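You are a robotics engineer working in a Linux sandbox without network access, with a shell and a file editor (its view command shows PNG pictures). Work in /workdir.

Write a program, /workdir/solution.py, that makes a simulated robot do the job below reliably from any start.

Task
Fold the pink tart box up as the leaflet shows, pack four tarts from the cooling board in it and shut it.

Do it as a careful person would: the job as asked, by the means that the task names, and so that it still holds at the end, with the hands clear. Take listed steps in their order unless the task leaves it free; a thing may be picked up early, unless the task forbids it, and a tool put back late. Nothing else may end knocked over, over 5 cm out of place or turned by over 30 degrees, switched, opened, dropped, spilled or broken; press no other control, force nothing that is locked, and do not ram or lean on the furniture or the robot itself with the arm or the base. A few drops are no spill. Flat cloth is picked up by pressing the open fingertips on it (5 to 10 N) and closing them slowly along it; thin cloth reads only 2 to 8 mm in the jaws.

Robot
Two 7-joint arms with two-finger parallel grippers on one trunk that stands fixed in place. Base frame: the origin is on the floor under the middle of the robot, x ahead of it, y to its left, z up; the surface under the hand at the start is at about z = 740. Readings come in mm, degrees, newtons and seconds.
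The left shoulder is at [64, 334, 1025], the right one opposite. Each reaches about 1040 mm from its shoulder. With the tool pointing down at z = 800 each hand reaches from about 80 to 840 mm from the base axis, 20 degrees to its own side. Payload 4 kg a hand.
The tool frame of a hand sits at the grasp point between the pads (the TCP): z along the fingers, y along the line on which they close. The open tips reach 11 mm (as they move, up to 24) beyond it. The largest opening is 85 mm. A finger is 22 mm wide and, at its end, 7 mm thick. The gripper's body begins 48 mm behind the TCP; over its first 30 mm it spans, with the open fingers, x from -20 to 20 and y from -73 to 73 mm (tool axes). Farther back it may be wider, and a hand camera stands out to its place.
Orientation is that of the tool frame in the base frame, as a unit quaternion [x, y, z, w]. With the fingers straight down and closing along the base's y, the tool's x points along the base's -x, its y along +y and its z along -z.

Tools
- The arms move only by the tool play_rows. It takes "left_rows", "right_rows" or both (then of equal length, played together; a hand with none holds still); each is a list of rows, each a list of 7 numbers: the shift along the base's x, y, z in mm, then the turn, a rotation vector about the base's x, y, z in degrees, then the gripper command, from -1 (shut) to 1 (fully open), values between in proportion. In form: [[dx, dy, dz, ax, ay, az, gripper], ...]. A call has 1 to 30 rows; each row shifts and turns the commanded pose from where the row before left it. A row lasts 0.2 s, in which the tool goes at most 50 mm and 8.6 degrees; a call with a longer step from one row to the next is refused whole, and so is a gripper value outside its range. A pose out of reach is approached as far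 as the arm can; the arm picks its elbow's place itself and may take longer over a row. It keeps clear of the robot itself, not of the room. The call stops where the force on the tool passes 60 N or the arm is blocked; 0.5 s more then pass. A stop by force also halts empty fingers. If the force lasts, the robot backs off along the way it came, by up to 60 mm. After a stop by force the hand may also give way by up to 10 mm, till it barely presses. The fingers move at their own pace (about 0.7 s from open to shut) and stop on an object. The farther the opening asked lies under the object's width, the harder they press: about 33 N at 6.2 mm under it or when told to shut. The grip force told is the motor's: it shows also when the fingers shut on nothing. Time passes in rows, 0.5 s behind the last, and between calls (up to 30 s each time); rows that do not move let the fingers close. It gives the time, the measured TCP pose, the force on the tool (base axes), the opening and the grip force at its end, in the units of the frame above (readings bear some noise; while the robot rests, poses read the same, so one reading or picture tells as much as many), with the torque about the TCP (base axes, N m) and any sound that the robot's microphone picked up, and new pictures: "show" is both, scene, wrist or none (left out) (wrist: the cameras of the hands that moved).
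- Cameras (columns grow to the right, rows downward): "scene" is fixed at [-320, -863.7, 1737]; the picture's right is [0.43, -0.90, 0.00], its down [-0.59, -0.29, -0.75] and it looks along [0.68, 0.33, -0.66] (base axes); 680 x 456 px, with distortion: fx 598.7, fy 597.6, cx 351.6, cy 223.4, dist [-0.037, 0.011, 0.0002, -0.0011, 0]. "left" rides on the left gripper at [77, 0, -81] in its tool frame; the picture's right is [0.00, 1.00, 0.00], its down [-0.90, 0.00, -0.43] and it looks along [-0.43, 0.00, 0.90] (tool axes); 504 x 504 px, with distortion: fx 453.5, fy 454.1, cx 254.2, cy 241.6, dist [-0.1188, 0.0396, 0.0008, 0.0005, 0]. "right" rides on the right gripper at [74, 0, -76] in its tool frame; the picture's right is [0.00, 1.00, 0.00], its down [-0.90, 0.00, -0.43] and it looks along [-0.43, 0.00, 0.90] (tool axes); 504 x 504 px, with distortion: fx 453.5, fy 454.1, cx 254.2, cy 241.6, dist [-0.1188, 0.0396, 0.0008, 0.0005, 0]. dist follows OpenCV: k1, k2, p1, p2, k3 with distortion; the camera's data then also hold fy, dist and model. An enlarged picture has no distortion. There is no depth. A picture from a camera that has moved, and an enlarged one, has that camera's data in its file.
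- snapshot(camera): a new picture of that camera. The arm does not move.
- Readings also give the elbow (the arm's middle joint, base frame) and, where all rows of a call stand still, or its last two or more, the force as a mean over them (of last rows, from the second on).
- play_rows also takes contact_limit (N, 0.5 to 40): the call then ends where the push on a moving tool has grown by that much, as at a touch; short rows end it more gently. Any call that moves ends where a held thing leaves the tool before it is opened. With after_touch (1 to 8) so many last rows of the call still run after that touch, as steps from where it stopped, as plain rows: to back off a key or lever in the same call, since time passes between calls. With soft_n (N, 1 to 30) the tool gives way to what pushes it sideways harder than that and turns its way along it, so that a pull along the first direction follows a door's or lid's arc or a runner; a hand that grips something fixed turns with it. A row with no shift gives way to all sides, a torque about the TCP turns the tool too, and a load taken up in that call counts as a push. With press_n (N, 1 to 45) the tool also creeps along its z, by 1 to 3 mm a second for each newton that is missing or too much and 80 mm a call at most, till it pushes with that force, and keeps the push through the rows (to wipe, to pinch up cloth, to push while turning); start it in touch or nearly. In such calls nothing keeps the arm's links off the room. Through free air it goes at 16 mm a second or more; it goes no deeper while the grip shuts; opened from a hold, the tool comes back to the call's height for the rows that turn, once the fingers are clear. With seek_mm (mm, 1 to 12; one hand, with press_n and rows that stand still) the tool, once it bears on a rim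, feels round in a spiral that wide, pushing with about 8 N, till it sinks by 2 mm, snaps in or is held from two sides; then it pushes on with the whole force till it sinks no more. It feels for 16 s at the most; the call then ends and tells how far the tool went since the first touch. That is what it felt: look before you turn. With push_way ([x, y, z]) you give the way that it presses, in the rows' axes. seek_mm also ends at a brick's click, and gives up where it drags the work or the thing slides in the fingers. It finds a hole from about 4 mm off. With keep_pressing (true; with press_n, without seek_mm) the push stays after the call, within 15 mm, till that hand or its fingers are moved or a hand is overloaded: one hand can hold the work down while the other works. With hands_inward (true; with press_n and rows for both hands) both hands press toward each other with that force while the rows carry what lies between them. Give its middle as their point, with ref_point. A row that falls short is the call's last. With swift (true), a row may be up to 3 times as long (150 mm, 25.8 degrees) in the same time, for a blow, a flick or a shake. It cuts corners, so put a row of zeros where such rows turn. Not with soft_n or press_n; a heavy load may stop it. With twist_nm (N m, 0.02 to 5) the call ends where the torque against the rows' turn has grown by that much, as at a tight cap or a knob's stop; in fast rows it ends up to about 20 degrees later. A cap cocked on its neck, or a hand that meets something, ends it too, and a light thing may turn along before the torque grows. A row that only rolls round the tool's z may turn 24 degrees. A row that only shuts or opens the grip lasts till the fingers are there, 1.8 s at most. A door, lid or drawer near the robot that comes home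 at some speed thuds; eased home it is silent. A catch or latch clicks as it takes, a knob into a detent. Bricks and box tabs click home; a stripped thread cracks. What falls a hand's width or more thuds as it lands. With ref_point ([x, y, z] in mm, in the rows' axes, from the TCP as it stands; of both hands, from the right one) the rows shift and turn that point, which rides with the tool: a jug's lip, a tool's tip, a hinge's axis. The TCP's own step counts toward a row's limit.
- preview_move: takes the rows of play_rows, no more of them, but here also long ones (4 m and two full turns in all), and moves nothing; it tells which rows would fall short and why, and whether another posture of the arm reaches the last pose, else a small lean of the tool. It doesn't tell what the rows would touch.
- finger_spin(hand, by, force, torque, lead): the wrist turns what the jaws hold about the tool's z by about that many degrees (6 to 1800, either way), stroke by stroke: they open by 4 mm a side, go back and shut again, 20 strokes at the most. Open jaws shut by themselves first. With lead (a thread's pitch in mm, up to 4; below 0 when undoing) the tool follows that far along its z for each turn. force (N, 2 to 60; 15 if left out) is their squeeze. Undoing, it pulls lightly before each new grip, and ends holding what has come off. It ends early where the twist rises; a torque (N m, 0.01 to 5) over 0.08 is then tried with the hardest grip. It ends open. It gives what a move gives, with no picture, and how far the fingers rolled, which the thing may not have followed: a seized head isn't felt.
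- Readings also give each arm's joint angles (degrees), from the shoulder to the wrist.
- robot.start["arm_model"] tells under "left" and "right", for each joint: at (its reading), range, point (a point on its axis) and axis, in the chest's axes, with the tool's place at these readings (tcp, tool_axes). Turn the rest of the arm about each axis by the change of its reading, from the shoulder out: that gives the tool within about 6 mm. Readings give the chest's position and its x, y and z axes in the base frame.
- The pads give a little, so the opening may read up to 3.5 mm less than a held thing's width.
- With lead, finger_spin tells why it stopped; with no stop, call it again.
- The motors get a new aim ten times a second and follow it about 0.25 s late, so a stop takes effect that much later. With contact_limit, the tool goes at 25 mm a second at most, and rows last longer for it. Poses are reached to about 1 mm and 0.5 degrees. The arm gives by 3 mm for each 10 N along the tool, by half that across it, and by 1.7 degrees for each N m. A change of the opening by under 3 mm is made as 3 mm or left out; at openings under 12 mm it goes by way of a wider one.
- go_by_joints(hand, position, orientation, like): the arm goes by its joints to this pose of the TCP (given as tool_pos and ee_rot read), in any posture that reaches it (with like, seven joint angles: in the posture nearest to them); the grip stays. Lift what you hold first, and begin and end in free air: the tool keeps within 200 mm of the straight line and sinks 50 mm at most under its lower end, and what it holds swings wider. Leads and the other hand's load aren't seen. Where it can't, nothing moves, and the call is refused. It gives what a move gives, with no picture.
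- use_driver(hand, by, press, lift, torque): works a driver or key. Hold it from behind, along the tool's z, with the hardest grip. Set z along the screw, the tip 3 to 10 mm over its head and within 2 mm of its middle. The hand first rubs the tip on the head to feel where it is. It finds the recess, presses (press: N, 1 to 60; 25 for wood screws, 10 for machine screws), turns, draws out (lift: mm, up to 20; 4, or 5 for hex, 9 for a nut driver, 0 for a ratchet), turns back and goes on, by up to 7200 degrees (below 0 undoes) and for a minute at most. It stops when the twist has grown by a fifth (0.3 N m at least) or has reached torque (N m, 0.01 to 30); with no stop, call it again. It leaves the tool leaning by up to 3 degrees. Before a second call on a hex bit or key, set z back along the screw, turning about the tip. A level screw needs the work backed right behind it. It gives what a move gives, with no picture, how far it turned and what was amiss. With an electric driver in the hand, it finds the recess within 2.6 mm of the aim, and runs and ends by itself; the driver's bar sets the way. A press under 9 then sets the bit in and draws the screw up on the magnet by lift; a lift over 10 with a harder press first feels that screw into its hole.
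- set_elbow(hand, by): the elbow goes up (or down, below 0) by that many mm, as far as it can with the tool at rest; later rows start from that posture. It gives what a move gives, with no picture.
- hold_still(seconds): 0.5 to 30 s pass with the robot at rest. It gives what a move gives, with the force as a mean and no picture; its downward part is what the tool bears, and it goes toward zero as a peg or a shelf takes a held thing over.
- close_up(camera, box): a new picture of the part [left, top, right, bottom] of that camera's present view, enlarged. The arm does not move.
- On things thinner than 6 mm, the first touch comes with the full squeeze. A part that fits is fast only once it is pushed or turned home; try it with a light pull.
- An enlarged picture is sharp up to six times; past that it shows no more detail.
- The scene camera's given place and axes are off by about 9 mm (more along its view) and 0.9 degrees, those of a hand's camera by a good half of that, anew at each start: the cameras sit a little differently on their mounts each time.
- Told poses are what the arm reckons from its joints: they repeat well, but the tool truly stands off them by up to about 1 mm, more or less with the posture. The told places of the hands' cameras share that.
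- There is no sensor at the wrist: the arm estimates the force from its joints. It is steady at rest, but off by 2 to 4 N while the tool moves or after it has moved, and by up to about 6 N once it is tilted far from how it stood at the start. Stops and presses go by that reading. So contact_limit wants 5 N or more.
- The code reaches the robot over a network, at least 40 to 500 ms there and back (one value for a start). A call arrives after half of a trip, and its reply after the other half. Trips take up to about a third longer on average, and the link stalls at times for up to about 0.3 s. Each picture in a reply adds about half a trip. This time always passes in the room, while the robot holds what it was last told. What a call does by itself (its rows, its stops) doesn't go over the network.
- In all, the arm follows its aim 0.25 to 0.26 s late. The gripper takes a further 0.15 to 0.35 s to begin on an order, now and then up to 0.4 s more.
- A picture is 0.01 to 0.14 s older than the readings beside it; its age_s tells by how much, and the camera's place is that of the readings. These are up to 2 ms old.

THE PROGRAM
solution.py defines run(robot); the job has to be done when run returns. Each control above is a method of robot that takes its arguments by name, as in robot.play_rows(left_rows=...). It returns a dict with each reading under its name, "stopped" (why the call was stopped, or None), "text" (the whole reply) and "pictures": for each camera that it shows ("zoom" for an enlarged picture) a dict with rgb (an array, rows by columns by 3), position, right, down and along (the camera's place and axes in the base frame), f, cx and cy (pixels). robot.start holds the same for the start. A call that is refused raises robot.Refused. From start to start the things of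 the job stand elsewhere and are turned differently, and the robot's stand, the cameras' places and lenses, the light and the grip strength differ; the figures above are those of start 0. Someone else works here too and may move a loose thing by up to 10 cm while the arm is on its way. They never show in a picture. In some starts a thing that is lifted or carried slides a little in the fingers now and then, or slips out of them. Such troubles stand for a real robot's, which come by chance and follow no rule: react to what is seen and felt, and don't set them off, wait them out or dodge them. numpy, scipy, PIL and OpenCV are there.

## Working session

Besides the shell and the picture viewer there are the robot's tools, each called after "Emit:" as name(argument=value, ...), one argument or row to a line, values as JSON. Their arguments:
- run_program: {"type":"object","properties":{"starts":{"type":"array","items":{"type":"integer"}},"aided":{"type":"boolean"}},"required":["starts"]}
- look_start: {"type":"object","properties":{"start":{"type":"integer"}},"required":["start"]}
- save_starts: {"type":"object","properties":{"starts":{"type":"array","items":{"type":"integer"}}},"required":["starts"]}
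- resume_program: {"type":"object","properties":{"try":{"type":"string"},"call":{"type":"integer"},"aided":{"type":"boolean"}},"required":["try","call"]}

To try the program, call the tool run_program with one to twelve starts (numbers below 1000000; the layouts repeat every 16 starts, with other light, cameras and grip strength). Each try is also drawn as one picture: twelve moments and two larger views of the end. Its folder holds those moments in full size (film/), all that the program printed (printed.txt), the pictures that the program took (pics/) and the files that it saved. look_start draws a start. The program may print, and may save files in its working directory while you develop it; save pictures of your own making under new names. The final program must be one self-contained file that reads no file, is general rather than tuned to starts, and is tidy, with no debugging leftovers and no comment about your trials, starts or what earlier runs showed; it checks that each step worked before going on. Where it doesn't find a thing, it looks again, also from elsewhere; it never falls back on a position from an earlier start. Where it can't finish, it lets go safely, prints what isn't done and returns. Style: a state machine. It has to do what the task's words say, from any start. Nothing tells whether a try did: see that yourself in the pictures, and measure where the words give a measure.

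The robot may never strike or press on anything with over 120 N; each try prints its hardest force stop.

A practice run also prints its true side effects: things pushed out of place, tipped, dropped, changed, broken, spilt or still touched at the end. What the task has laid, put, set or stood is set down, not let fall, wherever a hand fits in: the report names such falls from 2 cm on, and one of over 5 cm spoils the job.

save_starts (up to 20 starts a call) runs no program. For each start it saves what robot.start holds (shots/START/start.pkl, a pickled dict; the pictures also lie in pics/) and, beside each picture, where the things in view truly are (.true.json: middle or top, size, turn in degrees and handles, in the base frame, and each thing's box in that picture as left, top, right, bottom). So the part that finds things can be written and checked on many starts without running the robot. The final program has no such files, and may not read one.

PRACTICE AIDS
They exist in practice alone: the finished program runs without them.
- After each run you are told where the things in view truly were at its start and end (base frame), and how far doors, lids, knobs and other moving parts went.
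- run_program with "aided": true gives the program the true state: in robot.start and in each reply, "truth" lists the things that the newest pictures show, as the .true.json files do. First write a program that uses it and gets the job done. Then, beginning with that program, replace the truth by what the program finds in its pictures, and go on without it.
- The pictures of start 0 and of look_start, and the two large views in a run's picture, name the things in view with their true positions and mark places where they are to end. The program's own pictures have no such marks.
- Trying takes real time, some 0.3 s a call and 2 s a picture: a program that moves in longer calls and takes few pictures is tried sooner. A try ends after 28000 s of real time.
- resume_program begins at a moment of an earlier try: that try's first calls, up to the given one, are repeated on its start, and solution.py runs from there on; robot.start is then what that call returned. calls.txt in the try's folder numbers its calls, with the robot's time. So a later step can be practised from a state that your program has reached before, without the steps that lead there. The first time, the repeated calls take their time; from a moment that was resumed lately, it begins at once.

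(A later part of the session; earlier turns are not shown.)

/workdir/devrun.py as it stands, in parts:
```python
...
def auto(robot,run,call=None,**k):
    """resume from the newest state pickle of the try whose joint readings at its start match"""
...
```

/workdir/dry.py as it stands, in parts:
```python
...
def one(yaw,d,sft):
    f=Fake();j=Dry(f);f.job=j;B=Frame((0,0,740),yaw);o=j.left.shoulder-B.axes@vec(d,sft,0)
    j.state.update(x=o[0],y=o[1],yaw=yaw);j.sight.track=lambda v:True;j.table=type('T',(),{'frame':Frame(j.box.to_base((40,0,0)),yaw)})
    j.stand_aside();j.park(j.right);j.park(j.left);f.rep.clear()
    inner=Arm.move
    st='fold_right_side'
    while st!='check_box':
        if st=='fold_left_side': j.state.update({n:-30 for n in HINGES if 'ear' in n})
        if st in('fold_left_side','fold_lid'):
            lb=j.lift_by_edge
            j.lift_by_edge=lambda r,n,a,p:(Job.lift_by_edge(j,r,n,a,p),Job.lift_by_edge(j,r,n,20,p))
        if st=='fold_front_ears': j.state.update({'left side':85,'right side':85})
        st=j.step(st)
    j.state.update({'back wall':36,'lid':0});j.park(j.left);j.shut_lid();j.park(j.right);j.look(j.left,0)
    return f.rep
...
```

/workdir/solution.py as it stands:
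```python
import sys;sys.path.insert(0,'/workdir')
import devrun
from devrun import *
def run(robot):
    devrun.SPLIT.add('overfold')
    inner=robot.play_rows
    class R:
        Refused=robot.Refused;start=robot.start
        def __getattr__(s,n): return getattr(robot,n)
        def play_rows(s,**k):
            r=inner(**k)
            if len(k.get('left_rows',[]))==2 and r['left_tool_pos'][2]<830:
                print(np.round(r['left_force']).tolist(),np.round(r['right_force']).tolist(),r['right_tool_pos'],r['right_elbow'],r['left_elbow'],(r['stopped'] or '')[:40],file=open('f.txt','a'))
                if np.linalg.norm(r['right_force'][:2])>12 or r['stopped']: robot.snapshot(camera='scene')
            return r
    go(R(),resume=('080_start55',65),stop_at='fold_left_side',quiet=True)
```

```bash
cd /workdir && cat devrun.py drv.py ed.py; cat /tmp/dry_before.txt
```

```text
import sys,pickle,time,traceback,json
sys.path.insert(0,'/workdir')
import dv
from core import *
import core,clear
TN={'flap':'lid flap','left wing':'left lid wing','right wing':'right lid wing'}
SH={'front wall':'FW','wall top':'WT','inner wall':'IW','back wall':'BW','lid':'LID','flap':'FL','left side':'LS','right side':'RS','left back ear':'LBE','right back ear':'RBE','left front ear':'LFE','right front ear':'RFE','left wing':'LW','right wing':'RW'}
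SPLIT=set()
class Done(BaseException): pass
class Proxy:
    def __init__(s,robot,n=0,start=None):
        s.r=robot;s.n=n;s.Refused=robot.Refused;s.start={**(start or {}),**robot.start};s.truth={};s.tarts=[];s.job=None
        s.f=open('log.txt','a');s.take(robot.start);s.clock=s.start['clock']
    def take(s,r):
        for t in r.get('truth') or []: s.truth[t['name']]=t
        ts=[t for t in r.get('truth') or [] if t['name']=='tart']
        if ts: s.tarts=ts
    def log(s,*a):
        print(*a,file=s.f,flush=True)
    def tbox(s):
        t=s.truth.get('pink tart box')
        return t and Frame((*t['centre'][:2],740),t['yaw'])
    def tang(s,n): return s.truth.get('pink tart box '+TN.get(n,n),{}).get('now')
    def angles(s):
        return ' '.join(f'{SH[n]}{s.tang(n):.0f}' for n in HINGES if s.tang(n) is not None and abs(s.tang(n))>1.5)
    def __getattr__(s,name):
        def call(**k):
            fr=sys._getframe(1);names=[]
            while fr and len(names)<3:
                if fr.f_code.co_filename.endswith(('core.py','solution.py')) and fr.f_code.co_name not in('move','note','step','run','picture'): names.append(f'{fr.f_code.co_name}:{fr.f_lineno}')
                fr=fr.f_back
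            if name=='play_rows' and len(k)==1 and names and names[0].split(':')[0] in SPLIT and len(next(iter(k.values())))>4:
                (key,rows),=k.items()
                for i in range(0,len(rows),2):
                    r=call(**{key:rows[i:i+2]});s.job.readings.update(r)
                    if r['stopped']: break
                return r
            t0=time.time()
            try: r=getattr(s.r,name)(**k)
            except s.Refused as e:
                s.log('REFUSED',name,names,e);raise
            t1=time.process_time();s.n+=1;s.take(r);s.clock=r.get('clock',s.clock)
            line=f'{s.n} t{s.clock:.0f} {"<".join(names)}'
            if name=='snapshot': line+=' snap '+k['camera']
            B=s.job.box
            if name=='preview_move':
                if 'fall short' in r['text']: s.log(line,'PREVIEW',r['text'][:230].replace('\n',' '))
                return r
            for h in('left','right'):
                if h+'_rows' in k or k.get('hand')==h or (name=='hold_still' and np.linalg.norm(r[h+'_force'])>5):
                    p=vec(*r[h+'_tool_pos']);R=Rotation.from_quat(r[h+'_ee_rot']).as_matrix()
                    line+=f' {h[0].upper()}{len(k.get(h+"_rows",[]))} tip{np.round(B.from_base(p+R[:,2]*tip_length(min(r[h+"_width"],85))),1).tolist()} F{np.round(vec(*r[h+"_force"])@B.axes,1).tolist()} w{r[h+"_width"]}g{r[h+"_finger_force"]} j7={"/".join("%.0f"%a for a in r[h+"_joint angles"])},el{r[h+"_elbow"][2]-740:.0f}'
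            T=s.tbox()
            if T: line+=f' | box{np.round(B.from_base(T.origin)[:2],1).tolist()} {wrap(T.yaw-B.yaw):.1f} {s.angles()}'
            if name=='play_rows': line+=''.join(' ~'+x for x in clear.report(s.start,s.job.readings,r,k))
            if name=='play_rows' and names and names[0].startswith('travel') and T:
                g=clear.card_gap({**s.job.state,**{n:s.tang(n) for n in HINGES if s.tang(n) is not None and 0}},s.job.readings,r,k)
                if g[0]<14: line+=' ~CARD %.0f row%d %s %s'%g
            if r.get('stopped'): line+=' STOP '+r['stopped'][:160]
            line+=''.join(' !'+l[:220] for l in r.get('text','').splitlines() if 'heard' in l or 'out of reach' in l)
            s.log(line)
            return r
        return call
class Dev(Job):
    stop_at=None;quiet=False
    def errs(s):
        p=s.robot;T=p.tbox()
        if not T: return ' '.join(f'{SH[n]}{s.state[n]:.0f}' for n in HINGES if abs(s.state[n])>1.5)
        return f'err{np.round(s.box.from_base(T.origin),1).tolist()} {wrap(T.yaw-s.box.yaw):.1f} '+' '.join(f'{SH[n]}{s.state[n]:.0f}/{p.tang(n) if p.tang(n) is None else round(p.tang(n))}' for n in HINGES if abs(s.state[n]-(p.tang(n) or 0))>2.5)
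    def picture(s,camera):
        v=super().picture(camera)
        p=s.robot
        pickle.dump(dict(camera=camera,picture=v.picture,hidden=[c for a in (s.left,s.right) for c in a.outline(whole=a.side!=camera)],state=dict(s.state),truth=dict(p.truth),tarts=p.tarts),open(f'view_{p.n:04d}.pkl','wb'))
        return v
    def __init__(s,robot):
        super().__init__(robot);inner=s.sight.track
        def track(view):
            scans=s.sight.unsure
            pickle.dump((dict(s.state),scans),open(f'scan_{robot.n:04d}.pkl','wb'))
            t=time.process_time();ok=inner(view)
            s.robot.log('   track',ok,f'{s.sight.share:.2f} {time.process_time()-t:.1f}s',s.errs(),'| est',' '.join(f'{SH[n]}{s.state[n]:.0f}' for r in scans for n in r))
            return ok
        s.sight.track=track
    def dump(s,state):
        d={k:v for k,v in s.__dict__.items() if k not in('robot','left','right','readings','sight','carrier') and not callable(v)}
        d['arms']={a.side:{k:v for k,v in a.__dict__.items() if k not in('robot','readings','other','check_load')} for a in(s.left,s.right)}
        d['unsure']=s.sight.unsure;d['carrier']=s.carrier and s.carrier.side;d['readings']={k:v for k,v in s.readings.items() if k!='pictures'};d['next']=state;d['truth']=s.robot.truth
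        pickle.dump(d,open(f'state_{s.robot.n:04d}.pkl','wb'))
    def load(s,d):
        d=dict(d)
        for side,a in d.pop('arms').items(): getattr(s,side).__dict__.update(a)
        s.state.update(d.pop('state'));s.sight.unsure=d.pop('unsure',());c=d.pop('carrier');s.carrier=c and getattr(s,c);d.pop('readings');s.robot.truth={**d.pop('truth'),**s.robot.truth}
        n=d.pop('next');s.__dict__.update({k:v for k,v in d.items() if k not in('stop_at','quiet')});return n
    def step(s,state):
        s.dump(state)
        edge='' if s.table is None else f'edge {s.edge_at(-130):.0f},{s.edge_at(130):.0f}'
        line=f'== c{s.robot.n} t{s.robot.clock:.0f} {state} {s.errs()} {edge} | {s.robot.angles()}'
        s.robot.log(line)
        if not s.quiet: print(line[3:])
        if state==s.stop_at: raise Done
        try: return super().step(state)
        except Failure as e:
            s.robot.log('FAILURE',state,e)
            if s.quiet: print(f'c{s.robot.n}',end=' ')
            raise
def go(robot,resume=None,stop_at=None,state=None,quiet=False,patch=None):
    if resume:
        import glob
        d=pickle.load(open(glob.glob(f'/workdir/runs/{resume[0]}*/state_{resume[1]:04d}.pkl')[0],'rb'))
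        p=Proxy(robot,resume[1],d['readings']);j=Dev(p);first=j.load(d)
    else:
        p=Proxy(robot);j=Dev(p);first='find_box'
    p.job=j;j.stop_at=stop_at;j.quiet=quiet
    if patch: patch(j)
    t=time.time()
    try: j.run(state or first)
    except Done: pass
    except Exception: print(traceback.format_exc()[-900:])
    print(f'end c{p.n} t{p.clock:.0f} real {time.time()-t:.0f}s',j.errs(),'|',p.angles())
def auto(robot,run,call=None,**k):
    """resume from the newest state pickle of the try whose joint readings at its start match"""
    import glob,os
    best=None
    for f in glob.glob(f'/workdir/runs/{run}_start*/state_*.pkl'):
        n=int(f[-8:-4])
        if not 100<n<(call or 999): continue
        d=pickle.load(open(f,'rb'))['readings']
        e=abs(d['clock']-robot.start['clock'])+np.abs(np.array(d['left_joint angles'])-robot.start['left_joint angles']).sum()
        if best is None or e<best[0]: best=e,f.split('/')[-2],n
    print('resumed',best)
    go(robot,resume=best[1:],**k)
import sys;sys.path.insert(0,'/workdir')
from devrun import go
def run(robot): go(robot,quiet=True)
class Ed:
    def __init__(s,f): s.f='/workdir/src/'+f; s.s=open(s.f).read()
    def __enter__(s): return s
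    def __exit__(s,t,*a):
        if t is None: open(s.f,'w').write(s.s)
    def rep(s,a,b):
        assert a in s.s,a
        s.s=s.s.replace(a,b)
    def between(s,a,b,new):
        i=s.s.index(a);j=s.s.index(b,i+1) if b else len(s.s)
        s.s=s.s[:i]+new+s.s[j:]
diag
   fold_back_ears/swing_ear:right back ear r span 295..585 hands 15 column 637 j6 57 card 119 plate 136 link 218
   fold_front_ears/swing_ear:right front ear r span 394..616 hands 19 column 607 j6 71 card 122 plate 247 link 222
   roll_front/hold l span 357..693 hands 35 column 175 j6 52 card 65 plate 162 link 124
   roll_front/roll_inner_wall l span 417..701 hands 21 column 346 j6 72 card 51 plate 262 link 276
   fold_right_wing/lift_from_below:right wing l span 411..621 hands 40 column 193 j6 42 card 37 plate 25 link 182
square
   fold_left_side/lift_by_edge:left side r span 606..715 hands 48 column 652 j6 89 card 162 plate 392 link 353
   roll_front/raise_wall:front wall l span 261..363 hands 96 column 487 j6 51 card 69 plate 192 link 363
   roll_front/working_on l span 261..408 hands 30 column 429 j6 51 card 58 plate 240 link 250
   roll_front/roll_inner_wall l span 262..380 hands 21 column 506 j6 57 card 51 plate 262 link 269
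   shut_lid l span 259..399 hands 33 column 459 j6 62 card 999 plate 180 link 269
```

```bash
cd /workdir && sed -i 's/(Job.lift_by_edge(j,r,n,a,p),Job.lift_by_edge(j,r,n,20,p))$/(Job.lift_by_edge(j,r,n,a,p),Job.lift_by_edge(j,r,n,20,p))[1]/' dry.py && time python dry.py
```

```text
diag
   fold_back_ears/swing_ear:right back ear r span 288..566 hands 15 column 633 j6 57 card 119 plate 129 link 218
   fold_front_ears/swing_ear:right front ear r span 390..610 hands 18 column 599 j6 71 card 123 plate 228 link 217
   roll_front/hold l span 357..693 hands 35 column 175 j6 52 card 66 plate 162 link 124
   roll_front/roll_inner_wall l span 417..701 hands 21 column 346 j6 72 card 51 plate 262 link 276
   fold_right_wing/lift_from_below:right wing l span 411..621 hands 40 column 193 j6 42 card 37 plate 25 link 182
square
   fold_left_side/lift_by_edge:left side r span 606..715 hands 48 column 652 j6 89 card 162 plate 392 link 353
   roll_front/raise_wall:front wall l span 261..363 hands 96 column 487 j6 51 card 69 plate 192 link 363
   roll_front/working_on l span 261..408 hands 30 column 429 j6 51 card 58 plate 240 link 250
   roll_front/roll_inner_wall l span 262..380 hands 21 column 506 j6 57 card 51 plate 262 link 269
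   shut_lid l span 259..399 hands 33 column 459 j6 62 card 999 plate 180 link 269
real	1m33.922s
user	1m25.288s
sys	0m8.803s
```

```bash
cd /workdir && cat src/c_arm.py
```

```text
# --------------------------------------------------------------------------------- the hands

TIP = 24.4
UPPER_ARM, FOREARM, WRIST = 421.0, 314.0, 309.0
NEAREST, FARTHEST = 290.0, 690.0
COLUMN, LINK = 165.0, 150.0
WIDE = 85.0
Pose = namedtuple('Pose', 'position axes opening', defaults=(None, None, None))
PAUSE = Pose()

TIP_CORNERS = np.array([(x, y, TIP) for x in (-11, 11) for y in (-8, 8)])
FINGER_SKIN = np.array(
    [(x, side * np.interp(back, (0, 37, 51, 88), (8, 13, 30, 62)), TIP - back)
     for back in np.arange(0, 60, 0.5) for x in (-11, 11) for side in (-1, 1)]
    + [(x, y, TIP) for x in np.linspace(-11, 11, 23) for y in (-8, 8)]
    + [(x, y, TIP) for x in (-11, 11) for y in np.linspace(-8, 8, 17)])


def tip_length(opening):
    """How far the fingertips reach beyond the TCP at this opening."""
    return np.sqrt(57.5 ** 2 - (opening / 2 - 5.7) ** 2) - 32.8


def tool(tilt=0.0, toward=0.0, camera=None):
    """Tool axes pointing down, the wrist leaning by tilt toward a heading. The camera is on the
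    upper side unless its heading is given."""
    c, s = cos_sin(tilt)
    z = -(heading(toward) * s + UP * c)
    x = heading(toward + 180 if camera is None else camera)
    x = unit(x - z * (x @ z))
    return np.stack([x, np.cross(z, x), z], 1)


def lowest_point(axes):
    """From the TCP to the middle of the lowest part of the shut fingertips."""
    corners = TIP_CORNERS @ axes.T
    weights = np.exp(5 * (corners[:, 2].min() - corners[:, 2]))
    return weights @ corners / weights.sum()


def jaws(upper, lower, x, lean):
    """The pose that sets the two fingertips' corners at these (y, z) places of the plane at x,
    with the wrist leaning toward +x."""
    upper, lower = vec(x, *upper), vec(x, *lower)
    opening = np.linalg.norm(upper - lower)
    ahead = np.cross(upper - lower, (1, 0, 0)) / opening
    c, s = cos_sin(lean)
    z, camera = ahead * c - vec(s, 0, 0), -ahead * s - vec(c, 0, 0)
    axes = np.stack([camera, np.cross(z, camera), z], 1)
    return Pose((upper + lower) / 2 - axes @ vec(-11, 0, tip_length(opening)), axes, opening)


class Crease:
    """A panel that turns about a hinge point from the direction out toward the direction inward.
    No part of it lies beyond length, above top or past right."""

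    def __init__(self, hinge, out, inward, length, top=np.inf, right=np.inf):
        self.hinge, self.out, self.inward = vec(*hinge), vec(*out), vec(*inward)
        self.length, self.limits = length, vec(right, np.inf, top)

    def directions(self, angle):
        c, s = cos_sin(angle)
        return c * self.out + s * self.inward, c * self.inward - s * self.out

    def touch(self, axes, angle, radius):
        """The pose in which the shut fingers lie against the outer face at this fold angle."""
        along, normal = self.directions(angle)
        axis = np.cross(along, normal)
        corners = TIP_CORNERS @ axes.T
        weights = np.exp(corners @ normal / 2)
        position = (along * (radius - weights @ corners @ along / weights.sum())
                    - axis * (axes[:, 2] @ axis) * TIP)
        skin = position + FINGER_SKIN @ axes.T
        skin = skin[(skin @ along <= self.length) & (skin + self.hinge <= self.limits).all(1)]
        return Pose(self.hinge + position - normal * ((skin @ normal).max() + CARD / 2), axes)

    def angle_at(self, pose):
        """The fold angle to which the shut fingers push the panel in this pose."""
        skin = pose.position + FINGER_SKIN @ pose.axes.T - self.hinge
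        u, v = skin @ self.out, skin @ self.inward
        radii = np.maximum(np.hypot(u, v), CARD)
        angles = np.degrees(np.arctan2(v, u) + np.arcsin(CARD / 2 / radii))
        return angles[radii <= self.length].max(initial=0)


def shifted(pose, *shift):
    return pose._replace(position=pose.position + shift)


def backed(pose, distance):
    return pose._replace(position=pose.position - pose.axes[:, 2] * distance)


def in_base(frame, pose):
    return pose._replace(position=frame.to_base(pose.position), axes=frame.axes @ pose.axes)


class Arm:
    """One arm. Its poses are given in a level frame of the caller's choice. check_load is called
    when the robot reports that a held thing has left the fingers."""

    def __init__(self, robot, readings, side, check_load):
        self.robot, self.readings, self.side, self.check_load = robot, readings, side, check_load
        model, chest = readings['arm_model'][side], np.array(readings['chest axes'], float)
        self.shoulder = readings['chest position'] + vec(*model['point'][1]) @ chest
        self.roll_sense = np.sign(vec(*model['axis'][6]) @ model['tool_axes'][2])
        self.opening = min(self.read('width'), WIDE)
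        self.other, self.holding, self.clicks = None, None, 0
        self.settle()

    def read(self, name):
        return self.readings[f'{self.side}_{name}']

    def pose(self, frame=BASE):
        """The measured pose."""
        axes = Rotation.from_quat(self.read('ee_rot')).as_matrix()
        return Pose(frame.from_base(self.read('tool_pos')), frame.axes.T @ axes, self.read('width'))

    def force(self, frame):
        return vec(*self.read('force')) @ frame.axes

    def settle(self):
        """Count further rows from the measured pose; right only in free air or after a stop."""
        self.position, self.axes, _ = self.pose()

    def note(self, reply):
        self.readings.update(reply)
        self.clicks += ''.join(re.findall('heard:.*', reply['text'])).count('click')
        return reply

    def wait(self, seconds):
        self.note(self.robot.hold_still(seconds=seconds))

    def links(self):
        """Points along the upper arm and the forearm."""
        elbow, wrist = vec(*self.read('elbow')), backed(self.pose(), WRIST).position
        return np.vstack([np.linspace(self.shoulder, elbow, 12), np.linspace(elbow, wrist, 9)])

    def strain(self, frame, poses, farthest=FARTHEST):
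        """By how much the wrist would be too near to the shoulder, too far from it, or too near to
        the other arm: to its column, and to its links while it holds the card."""
        wrists = frame.to_base([backed(pose, WRIST).position for pose in poses])
        spans = np.linalg.norm(wrists - self.shoulder, axis=1)
        lacks = [0, NEAREST - spans.min(), spans.max() - farthest,
                 COLUMN - np.linalg.norm((wrists - self.other.shoulder)[:, :2], axis=1).min()]
        if self.other.holding:
            lacks.append(LINK - np.linalg.norm(wrists[:, None] - self.other.links(), axis=2).min())
        return max(lacks)

    def homeward(self, frame, point):
        """The heading from a point toward the shoulder."""
        return bearing(frame.from_base(self.shoulder) - point)

    def stance(self, frame, points, tilts, headings, camera=None):
        """Tool axes with which the fingertips reach all these points. The tilts and the headings
        of the lean are each given as (wanted, least, most)."""
        def cost(lean):
            axes = tool(*lean, camera)
            poses = [backed(Pose(vec(*point), axes), TIP) for point in points]
            return (abs(lean[0] - tilts[0]) + 0.4 * abs(lean[1] - headings[0])
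                    + 3 * self.strain(frame, poses))

        leans = itertools.product(np.arange(tilts[1], tilts[2] + 1, 2),
                                  np.arange(headings[1], headings[2] + 1, 5))
        return tool(*min([(tilts[0], headings[0]), *leans], key=cost), camera)

    def rows_to(self, goals):
        """The rows that lead from the commanded pose through these base frame poses."""
        starts = [Pose(self.position, self.axes), *goals]
        rows = [[*(goal.position - start.position), *turn_vector(goal.axes @ start.axes.T),
                 np.clip(goal.opening / 42.6 - 1, -1, 1)] for start, goal in zip(starts, goals)]
        return {self.side + '_rows': np.array(rows).tolist()}

    def move(self, frame, way, step=45.0, swing=8.0, **options):
        """Go through these poses in straight rows. Returns whether a touch ended the move."""
        self.holding = None
        goals, (position, axes, opening) = [], (self.position, self.axes, self.opening)
        for pose in way:
            shift = np.zeros(3) if pose.position is None else frame.to_base(pose.position) - position
            spin = np.zeros(3) if pose.axes is None else turn_vector(frame.axes @ pose.axes @ axes.T)
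            opening = opening if pose.opening is None else pose.opening
            count = int(max(np.linalg.norm(shift) / step, np.linalg.norm(spin) / swing) - 1e-6) + 1
            goals += [Pose(position + shift * k / count, turn(spin * k / count) @ axes, opening)
                      for k in range(1, count + 1)]
            position, axes, _ = goals[-1]
        rows, done = self.rows_to(goals[:30]), min(len(goals), 30)
        reply = self.note(self.robot.play_rows(**rows, **options))
        self.position, self.axes, self.opening = goals[done - 1]
        stop = reply['stopped'] or ''
        short = any('out of reach' in key for key in reply)
        if stop or short:
            self.settle()
        if 'left the tool' in stop:
            done = int(re.search(r'row (\d+)', stop).group(1))
            self.opening = goals[done - 1].opening
            self.check_load(self)
        elif 'as much as was asked' in stop:
            return True
        elif stop or short:
            raise Failure(f'the {self.side} arm stopped: {stop or "out of reach"}')
        return bool(goals[done:]) and self.move(BASE, goals[done:], step, swing, **options)

    def touches(self, frame, pose, limit, step=45.0):
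        """Go slowly to a pose and return whether something is in the way. A stop that leaves no
        force behind is an error of the force estimate."""
        before = self.force(BASE)
        for _ in range(8):
            if not self.move(frame, [pose], step, contact_limit=limit):
                return False
            if np.linalg.norm(self.force(BASE) - before) > 0.55 * limit:
                break
            if np.linalg.norm(self.pose(frame).position - pose.position) < 5:
                return self.move(frame, [pose])
        return True

    def roll_of(self, pose):
        """The tool's roll from where its camera faces away from the shoulder."""
        out = backed(pose, WRIST).position - self.shoulder
        across = np.cross(UP, out) @ pose.axes
        return np.degrees(np.arctan2(-across[0], -across[1]))

    def route(self, frame, goal):
        """Base frame poses from here to the goal that roll the way which keeps the last joint in
        its range, and that pass round the shoulder."""
        self.settle()
        start, end = Pose(self.position, self.axes), in_base(frame, goal)
        normal = np.cross(start.axes[:, 2], end.axes[:, 2])
        sine = np.linalg.norm(normal) + 1e-12
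        tilt = normal / sine * np.degrees(np.arctan2(sine, start.axes[:, 2] @ end.axes[:, 2]))
        twist = turn_vector((turn(tilt) @ start.axes).T @ end.axes)[2]
        joint = self.roll_sense * self.read('joint angles')[6]
        needed = self.roll_of(end) - joint - wrap(self.roll_of(start) - joint)
        twist = needed + wrap(twist - needed)
        shift = end.position - start.position
        count = int(max(np.hypot(twist, np.linalg.norm(tilt)) / 7.9, np.linalg.norm(shift) / 44)) + 1
        way = []
        for share in np.arange(1, count + 1) / count:
            pose = Pose(start.position + shift * share,
                        turn(tilt * share) @ start.axes @ turn(UP * twist * share), goal.opening)
            out = backed(pose, WRIST).position - self.shoulder
            lack = max(265 - np.linalg.norm(out), 0) * (share < 1)
            way.append(shifted(pose, *(unit(out * (1, 1, 0)) * lack)))
        return way

    def travel(self, frame, goal):
        """Go through free air."""
        self.lift_elbow()
        for attempt in range(3):
            try:
                self.move(BASE, self.route(frame, goal) + [PAUSE])
                return self.settle()
            except Failure as failure:
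                if attempt == 2 or 'out of reach' not in str(failure):
                    raise

    def reaches(self, frame, way):
        """Whether the arm could travel to the first pose and go on through the others."""
        goals = self.route(frame, way[0])[::-2][::-1] + [in_base(frame, pose) for pose in way[1:]]
        rows = self.rows_to([goal._replace(opening=self.opening) for goal in goals[:30]])
        return 'fall short' not in self.robot.preview_move(**rows)['text']

    def postures(self):
        """The two sets of joint angles that give the present pose with the elbow up."""
        pose = self.pose()
        out = backed(pose, WRIST).position - self.shoulder
        cosine = (out @ out - UPPER_ARM ** 2 - FOREARM ** 2) / (2 * UPPER_ARM * FOREARM)
        elbow = np.degrees(np.arccos(np.clip(cosine, -1, 1)))
        pitch = (bearing((out[2], np.hypot(*out[:2])))
                 - bearing(vec(UPPER_ARM, 0, 0) + FOREARM * heading(elbow)))
        forearm = turn(UP * bearing(out)) @ turn((0, pitch + elbow, 0))
        swivel, bend, roll = Rotation.from_matrix(forearm.T @ pose.axes).as_euler('ZYZ', degrees=True)
        upper = -bearing(out), pitch, 0, elbow
        return (vec(*upper, swivel, bend, wrap(roll + 180)), vec(*upper, wrap(swivel + 180), -bend, roll))

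    def straighten(self, turn_over=False):
        """Change to the elbow-up posture with the wrist far from its limits, or turned over."""
        now = vec(*self.read('joint angles'))[[4, 6]] * turn_over
        like = (max if turn_over else min)(self.postures(), key=lambda angles: np.abs(angles[[4, 6]] - now).max())
        self.note(self.robot.go_by_joints(hand=self.side, position=self.read('tool_pos'),
                                          orientation=self.read('ee_rot'), like=like.tolist()))
        self.settle()

    def lift_elbow(self):
        if 30 < abs(self.read('joint angles')[2]) < 120:
            self.note(self.robot.set_elbow(hand=self.side, by=400))
            self.settle()

    def rise(self, frame, height):
        """Lift the tool straight up to this height, if it is lower."""
        self.settle()
        here = self.pose(frame)
        if here.position[2] < height - 1:
            lift = height - here.position[2]
            self.move(frame, [shifted(Pose(here.position), 0, 0, dz) for dz in (min(8, lift), lift)])
            self.settle()

    def outline(self, whole):
        """Corners of boxes that enclose the fingers, or the whole hand, in the base frame."""
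        position, axes, opening = self.pose()
        half, tip = opening / 2, tip_length(opening) + 2
        boxes = [((-13, 13), (sign * (half - 2), sign * (half + 15)), (tip - 45, tip))
                 for sign in (-1, 1)]
        boxes += [((-20, 20), (sign * half, sign * 75), (-50, tip - 38)) for sign in (-1, 1)]
        if whole:
            boxes += [((-22, 22), (-75, 75), (-90, -35)), ((-60, 42), (-42, 42), (-170, -70)),
                      ((40, 92), (-20, 20), (-110, -62)), ((-50, 80), (-50, 50), (-230, -140))]
        return [np.array(list(itertools.product(*box)), float) @ axes.T + position for box in boxes]
```

```bash
cd /workdir && cat > solution.py <<'E'
import sys;sys.path.insert(0,'/workdir')
from devrun import go,auto
def run(robot): auto(robot,'080',stop_at='fold_back_wall')
E
cat ears.py roll.py | head -60
```

```text
import glob,re,sys
for f in sorted(sum([glob.glob(f'runs/{g}_start*/log.txt') for g in sys.argv[1:]],[])):
    L=open(f).read().splitlines();out=[]
    def parse(l):
        b=re.search(r'\| box\[(.*?), (.*?)\] (\S+) (.*)',l);a={k:int(v) for k,v in re.findall(r'([A-Z]{2,3})(-?\d+)',b[4])}
        return [float(b[i]) for i in (1,2,3)],a
    for i,l in enumerate(L):
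        if re.match(r'\d+ t\d+ swing_ear:\d+<fold\S* [LR](19|2\d) ',l):
            (p0,a0),(p1,a1)=parse(L[i-1]),parse(l)
            x,y=map(float,re.search(r'tip\[(.*?), (.*?),',L[i-1]).groups())
            s='R' if x>0 else 'L';e=s+('BE' if y>0 else 'FE')
            d=((p1[0]-p0[0])**2+(p1[1]-p0[1])**2)**.5
            out.append(f"{e}:{a0.get(s+'S')}>{a1.get(s+'S')},{a1.get(e)}"+(f" **{d:.0f}mm" if d>1.5 else ''))
    print(f.split('/')[1][:11],' '.join(out))
import sys,glob,re
for f in sorted(sum((glob.glob(f'runs/{a}/log.txt') for a in sys.argv[1].split()),[])):
    print(f.split('/')[1]);k=0;L=open(f).read().splitlines();lo=int(sys.argv[2]) if len(sys.argv)>2 else 3
    for i,l in enumerate(L):
        if re.match(r'\d+ t\d+ (roll_inner|pinch_inner|seat_tabs)',l):
            k+=1
            if 'approach' in L[i-1]: k=1
            g=lambda n:(re.search(r'\b'+n+r'(-?\d+)',l.split('|')[-1]) or [0,'0'])[1]
            m=re.search(r'tip\[([^\]]*)\] F\[([^\]]*)\] (w\S+)',l)
            if lo<=k or 'click' in l: print('  ',l.split()[0],m[1].replace(' ',''),m[2].replace(' ',''),m[3],*[n+g(n) for n in('FW','WT','IW')],'STOP'*('STOP' in l),'click'*l.count('click'))
```

Emit:
resume_program(
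  try="080_start51",
  call=149,
  aided=true,
)

```text
start 51: the program ran to its end; ended at 539 s after 114 calls; force stops 0; side effects: tart box is still touched; picture: runs/082_start51/film.png
truly, at the start (base frame, mm): pink tart box middle [595.0, -510.0, 741.0], turned 122.0 degrees; tart middle [779.0, -236.0, 759.0], turned -121.0 degrees; pink tart box inside top [594.0, -511.0, 743.0], turned 122.0 degrees; tart middle [748.0, -159.0, 759.0], turned -158.0 degrees; tart middle [843.0, -389.0, 759.0], turned -47.0 degrees; tart middle [811.0, -312.0, 759.0], turned -84.0 degrees; pink tart box back wall middle [507.0, -565.0, 741.0], turned to -0.0 degrees (shut 90.0, open 0.0); pink tart box right back ear middle [456.0, -481.0, 741.0], turned to 0.0 degrees (shut 90.0, open 0.0); pink tart box right side middle [543.0, -427.0, 741.0], turned to 0.0 degrees (shut 90.0, open 0.0); pink tart box lid middle [424.0, -617.0, 741.0], turned to 0.0 degrees (shut 90.0, open 0.0); pink tart box right lid wing middle [375.0, -543.0, 741.0], turned to 0.0 degrees (shut 90.0, open 0.0); pink tart box left back ear middle [560.0, -648.0, 741.0], turned to 0.0 degrees (shut 90.0, open 0.0); pink tart box left side middle [647.0, -594.0, 741.0], turned to 0.0 degrees (shut 90.0, open 0.0); pink tart box left lid wing middle [468.0, -693.0, 741.0], turned to 0.0 degrees (shut 90.0, open 0.0); pink tart box front wall middle [683.0, -456.0, 741.0], turned to -0.0 degrees (shut 90.0, open 0.0); pink tart box right front ear middle [633.0, -371.0, 741.0], turned to -0.0 degrees (shut 90.0, open 0.0)
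truly, at the end (base frame, mm): pink tart box middle [492.0, -279.0, 741.0], turned 133.0 degrees; tart middle [779.0, -236.0, 759.0], turned -121.0 degrees; pink tart box inside top [491.0, -281.0, 743.0], turned 133.0 degrees; tart middle [748.0, -159.0, 759.0], turned -158.0 degrees; tart middle [843.0, -389.0, 759.0], turned -47.0 degrees; tart middle [811.0, -312.0, 759.0], turned -84.0 degrees; pink tart box right back ear middle [399.0, -295.0, 763.0], turned to 89.8 degrees (shut 90.0, open 0.0); pink tart box back wall middle [416.0, -350.0, 741.0], turned to 0.4 degrees (shut 90.0, open 0.0); pink tart box left back ear middle [471.0, -370.0, 763.0], turned to 91.5 degrees (shut 90.0, open 0.0); pink tart box right side middle [439.0, -224.0, 763.0], turned to 90.0 degrees (shut 90.0, open 0.0); pink tart box left side middle [544.0, -335.0, 763.0], turned to 90.0 degrees (shut 90.0, open 0.0); pink tart box inner wall middle [546.0, -228.0, 764.0], turned to 97.0 degrees (shut 90.0, open 0.0); pink tart box wall top middle [549.0, -226.0, 785.0], turned to 81.9 degrees (shut 90.0, open 0.0); pink tart box front wall middle [551.0, -223.0, 763.0], turned to 89.4 degrees (shut 90.0, open 0.0); pink tart box lid middle [345.0, -417.0, 742.0], turned to -0.4 degrees (shut 90.0, open 0.0); pink tart box right lid wing middle [282.0, -355.0, 742.0], turned to -0.0 degrees (shut 90.0, open 0.0)
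truly, parts that move: pink tart box back wall turns from 90 (shut) to 0 (open) degrees: -0 at the start, -0 to 0.4 on the way, 0.4 at the end; pink tart box right back ear turns from 90 (shut) to 0 (open) degrees: 0 at the start, -78.9 to 153.3 on the way, 89.8 at the end; pink tart box right side turns from 90 (shut) to 0 (open) degrees: 0 at the start, 0 to 161.3 on the way, 90 at the end; pink tart box lid turns from 90 (shut) to 0 (open) degrees: 0 at the start, -0.4 to 0 on the way, -0.4 at the end; pink tart box right lid wing turns from 90 (shut) to 0 (open) degrees: 0 at the start, 0 to 0 on the way, -0 at the end; pink tart box left back ear turns from 90 (shut) to 0 (open) degrees: 0 at the start, -67.8 to 157.3 on the way, 91.5 at the end; pink tart box left side turns from 90 (shut) to 0 (open) degrees: 0 at the start, -0.1 to 157.5 on the way, 90 at the end; pink tart box left lid wing turns from 90 (shut) to 0 (open) degrees: 0 at the start, 0 to 0 on the way, 0 at the end
resumed (np.float64(0.4000000000000341), '080_start51', 149)
c149 t292 fold_back_ears err[-0.1, -0.4, 0.9] -0.0  edge 52,42 | LS92 LBE-36 LFE-36 RS96 RBE-45 RFE-45
c171 t348 fold_front_ears err[-0.3, -0.9, 0.9] -0.0  edge 53,43 | LS85 LBE92 LFE-36 RS89 RBE90 RFE-45
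c215 t444 roll_front err[-0.2, -0.5, 0.9] 0.1  edge 52,46 | LS92 LBE92 LFE85 RS89 RBE90 RFE84
c263 t538 fold_back_wall err[-0.0, -1.9, 0.9] -0.2  edge 49,40 | FW89 WT82 IW97 LS90 LBE92 LFE90 RS90 RBE90 RFE90
end c263 t538 real 152s err[-0.0, -1.9, 0.9] -0.2  | FW89 WT82 IW97 LS90 LBE92 LFE90 RS90 RBE90 RFE90
```

Emit:
resume_program(
  try="080_start50",
  call=157,
  aided=true,
)

```text
start 50: the program ran to its end; ended at 481 s after 97 calls; force stops 0; side effects: tart box is still touched; picture: runs/083_start50/film.png
truly, at the start (base frame, mm): pink tart box middle [645.0, 78.0, 741.0], turned -175.0 degrees; tart middle [762.0, 302.0, 759.0], turned 126.0 degrees; pink tart box inside top [646.0, 76.0, 743.0], turned -175.0 degrees; tart middle [679.0, 304.0, 759.0], turned 163.0 degrees; tart middle [596.0, 305.0, 759.0], turned -160.0 degrees; tart middle [845.0, 301.0, 759.0], turned 89.0 degrees; pink tart box right back ear middle [557.0, -33.0, 741.0], turned to 0.0 degrees (shut 90.0, open 0.0); pink tart box right lid wing middle [576.0, -134.0, 741.0], turned to 0.0 degrees (shut 90.0, open 0.0); pink tart box back wall middle [655.0, -25.0, 741.0], turned to -0.0 degrees (shut 90.0, open 0.0); pink tart box lid middle [663.0, -123.0, 741.0], turned to 0.0 degrees (shut 90.0, open 0.0); pink tart box right side middle [548.0, 69.0, 741.0], turned to 0.0 degrees (shut 90.0, open 0.0); spindle cap middle [450.0, 590.0, 748.0], turned 0.0 degrees; pink tart box lid flap middle [672.0, -216.0, 741.0], turned to 0.0 degrees (shut 90.0, open 0.0); pink tart box left lid wing middle [752.0, -118.0, 741.0], turned to 0.0 degrees (shut 90.0, open 0.0); pink tart box left back ear middle [752.0, -16.0, 741.0], turned to 0.0 degrees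 (shut 90.0, open 0.0); cooling board middle [720.0, 303.0, 745.0], turned 89.0 degrees
truly, at the end (base frame, mm): pink tart box middle [544.0, 22.0, 741.0], turned 177.0 degrees; tart middle [762.0, 302.0, 759.0], turned 126.0 degrees; pink tart box inside top [544.0, 20.0, 743.0], turned 177.0 degrees; tart middle [679.0, 304.0, 759.0], turned 163.0 degrees; tart middle [596.0, 305.0, 759.0], turned -160.0 degrees; tart middle [845.0, 301.0, 759.0], turned 89.0 degrees; pink tart box right back ear middle [488.0, -54.0, 763.0], turned to 90.9 degrees (shut 90.0, open 0.0); pink tart box back wall middle [539.0, -82.0, 741.0], turned to 0.4 degrees (shut 90.0, open 0.0); pink tart box left back ear middle [593.0, -58.0, 763.0], turned to 92.8 degrees (shut 90.0, open 0.0); pink tart box right side middle [467.0, 25.0, 763.0], turned to 90.3 degrees (shut 90.0, open 0.0); pink tart box left side middle [621.0, 18.0, 763.0], turned to 88.7 degrees (shut 90.0, open 0.0); pink tart box inner wall middle [547.0, 96.0, 764.0], turned to 96.8 degrees (shut 90.0, open 0.0); pink tart box wall top middle [547.0, 100.0, 785.0], turned to 82.2 degrees (shut 90.0, open 0.0); pink tart box front wall middle [547.0, 103.0, 763.0], turned to 89.4 degrees (shut 90.0, open 0.0); pink tart box lid middle [535.0, -179.0, 742.0], turned to -0.4 degrees (shut 90.0, open 0.0); pink tart box right lid wing middle [446.0, -178.0, 742.0], turned to -0.0 degrees (shut 90.0, open 0.0)
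truly, parts that move: pink tart box right back ear turns from 90 (shut) to 0 (open) degrees: 0 at the start, -65 to 156 on the way, 90.9 at the end; pink tart box right lid wing turns from 90 (shut) to 0 (open) degrees: 0 at the start, 0 to 0 on the way, -0 at the end; pink tart box back wall turns from 90 (shut) to 0 (open) degrees: -0 at the start, -0 to 0.4 on the way, 0.4 at the end; pink tart box lid turns from 90 (shut) to 0 (open) degrees: 0 at the start, -0.4 to 0 on the way, -0.4 at the end; pink tart box right side turns from 90 (shut) to 0 (open) degrees: 0 at the start, 0 to 157 on the way, 90.3 at the end; pink tart box lid flap turns from 90 (shut) to 0 (open) degrees: 0 at the start, 0 to 0 on the way, 0 at the end; pink tart box left lid wing turns from 90 (shut) to 0 (open) degrees: 0 at the start, 0 to 0 on the way, 0 at the end; pink tart box left back ear turns from 90 (shut) to 0 (open) degrees: 0 at the start, -36.3 to 160.8 on the way, 92.8 at the end
resumed (np.float64(0.39999999999995595), '080_start50', 157)
c157 t290 fold_front_ears err[0.0, 0.2, 0.3] -0.3  edge 48,36 | LS81 LBE93 LFE-15 RS84 RBE91 RFE-32
c203 t384 roll_front err[0.1, 0.7, 0.3] 0.3  edge 46,36 | LS88 LBE93 LFE85 RS87 RBE91 RFE83
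c254 t481 fold_back_wall err[0.4, 0.3, 0.3] -0.7  edge 48,37 | FW89 WT82 IW97 LS89 LBE93 LFE90 RS90 RBE91 RFE90
end c254 t481 real 133s err[0.4, 0.3, 0.3] -0.7  | FW89 WT82 IW97 LS89 LBE93 LFE90 RS90 RBE91 RFE90
```

```bash
cd /workdir && python ears.py 082 083; python roll.py "082_start51 083_start50" 3 | head -60; cp drv.py solution.py
```

```text
082_start51 LBE:92>85,157 RBE:96>90,153 LFE:85>86,146 RFE:89>90,145
083_start50 LFE:81>83,147 RFE:84>88,143
082_start51
   245 9.8,-63.7,38.2 2.1,-2.1,5.7 w40.3g0.4 FW91 WT93 IW11  
   246 10.2,-67.7,28.3 -2.0,-0.8,2.1 w29.5g3.5 FW91 WT98 IW37 STOP 
   247 9.5,-70.8,20.4 -2.2,-0.8,2.9 w23.8g3.1 FW90 WT98 IW56 STOP 
   248 9.7,-76.3,23.1 -2.7,-0.7,2.4 w13.0g23.6 FW90 WT70 IW102  
   249 10.0,-77.3,23.4 -5.1,1.9,1.8 w11.2g28.1 FW90 WT68 IW109  
   250 10.0,-77.2,23.8 -3.7,5.0,2.8 w12.2g32.5 FW90 WT64 IW109  
   251 10.0,-78.4,23.2 -2.8,2.5,2.8 w9.4g23.1 FW90 WT70 IW110  
   252 11.1,-79.9,21.4 -2.5,-0.2,-1.5 w15.1g0.0 FW90 WT75 IW104  
   253 10.9,-79.8,13.0 -2.2,-0.6,1.9 w15.1g0.1 FW90 WT75 IW104  
   254 11.1,-78.3,12.8 -0.8,1.5,1.8 w9.4g35.7 FW90 WT77 IW103  
   255 10.6,-79.3,13.6 -1.6,0.1,0.5 w13.3g0.4 FW90 WT78 IW101  
   256 32.3,-78.7,84.0 -2.3,-0.1,-0.2 w35.3g0.0 FW90 WT78 IW101  
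   258 -9.7,-78.5,53.4 -0.6,-1.2,1.4 w0.0g27.0 FW89 WT82 IW97  clickclick
   259 -11.0,-77.8,52.1 3.8,-0.9,13.4 w0.0g25.5 FW89 WT82 IW97  
083_start50
   235 10.3,-64.0,37.4 -1.0,1.6,2.8 w42.4g0.5 FW91 WT92 IW12  
   236 10.2,-67.7,27.5 0.4,1.6,4.9 w30.0g2.3 FW91 WT98 IW36  
   237 10.1,-70.7,19.0 0.2,2.1,3.3 w23.9g2.0 FW91 WT98 IW55  
   238 10.7,-74.2,22.5 1.5,0.5,-1.3 w18.5g32.2 FW89 WT86 IW76  
   239 10.4,-76.9,23.6 0.9,0.0,0.8 w13.7g29.3 FW89 WT74 IW96  
   240 10.4,-77.3,23.8 -1.6,5.5,-1.9 w13.2g27.0 FW89 WT70 IW103  
   241 10.2,-78.2,24.5 1.0,2.3,6.4 w9.7g37.3 FW90 WT70 IW110  
   242 9.9,-78.2,24.2 -0.3,0.8,0.8 w15.1g0.0 FW90 WT70 IW109  
   243 10.5,-78.6,12.9 -0.3,-0.0,0.0 w15.1g0.1 FW90 WT70 IW108  
   244 9.5,-78.6,13.2 -0.0,3.7,-0.3 w9.2g37.3 FW90 WT71 IW110  
   245 9.9,-79.4,13.6 -1.0,1.3,-0.8 w13.2g0.2 FW90 WT73 IW106  
   246 31.3,-79.9,84.3 -0.4,0.2,-0.1 w35.3g0.1 FW90 WT74 IW104  
   249 -9.9,-78.4,52.6 -0.7,-1.1,1.2 w0.0g28.7 FW90 WT76 IW103  
   250 -9.3,-77.1,51.2 2.3,0.5,15.2 w0.0g26.8 FW91 WT82 IW97  clickclick
```

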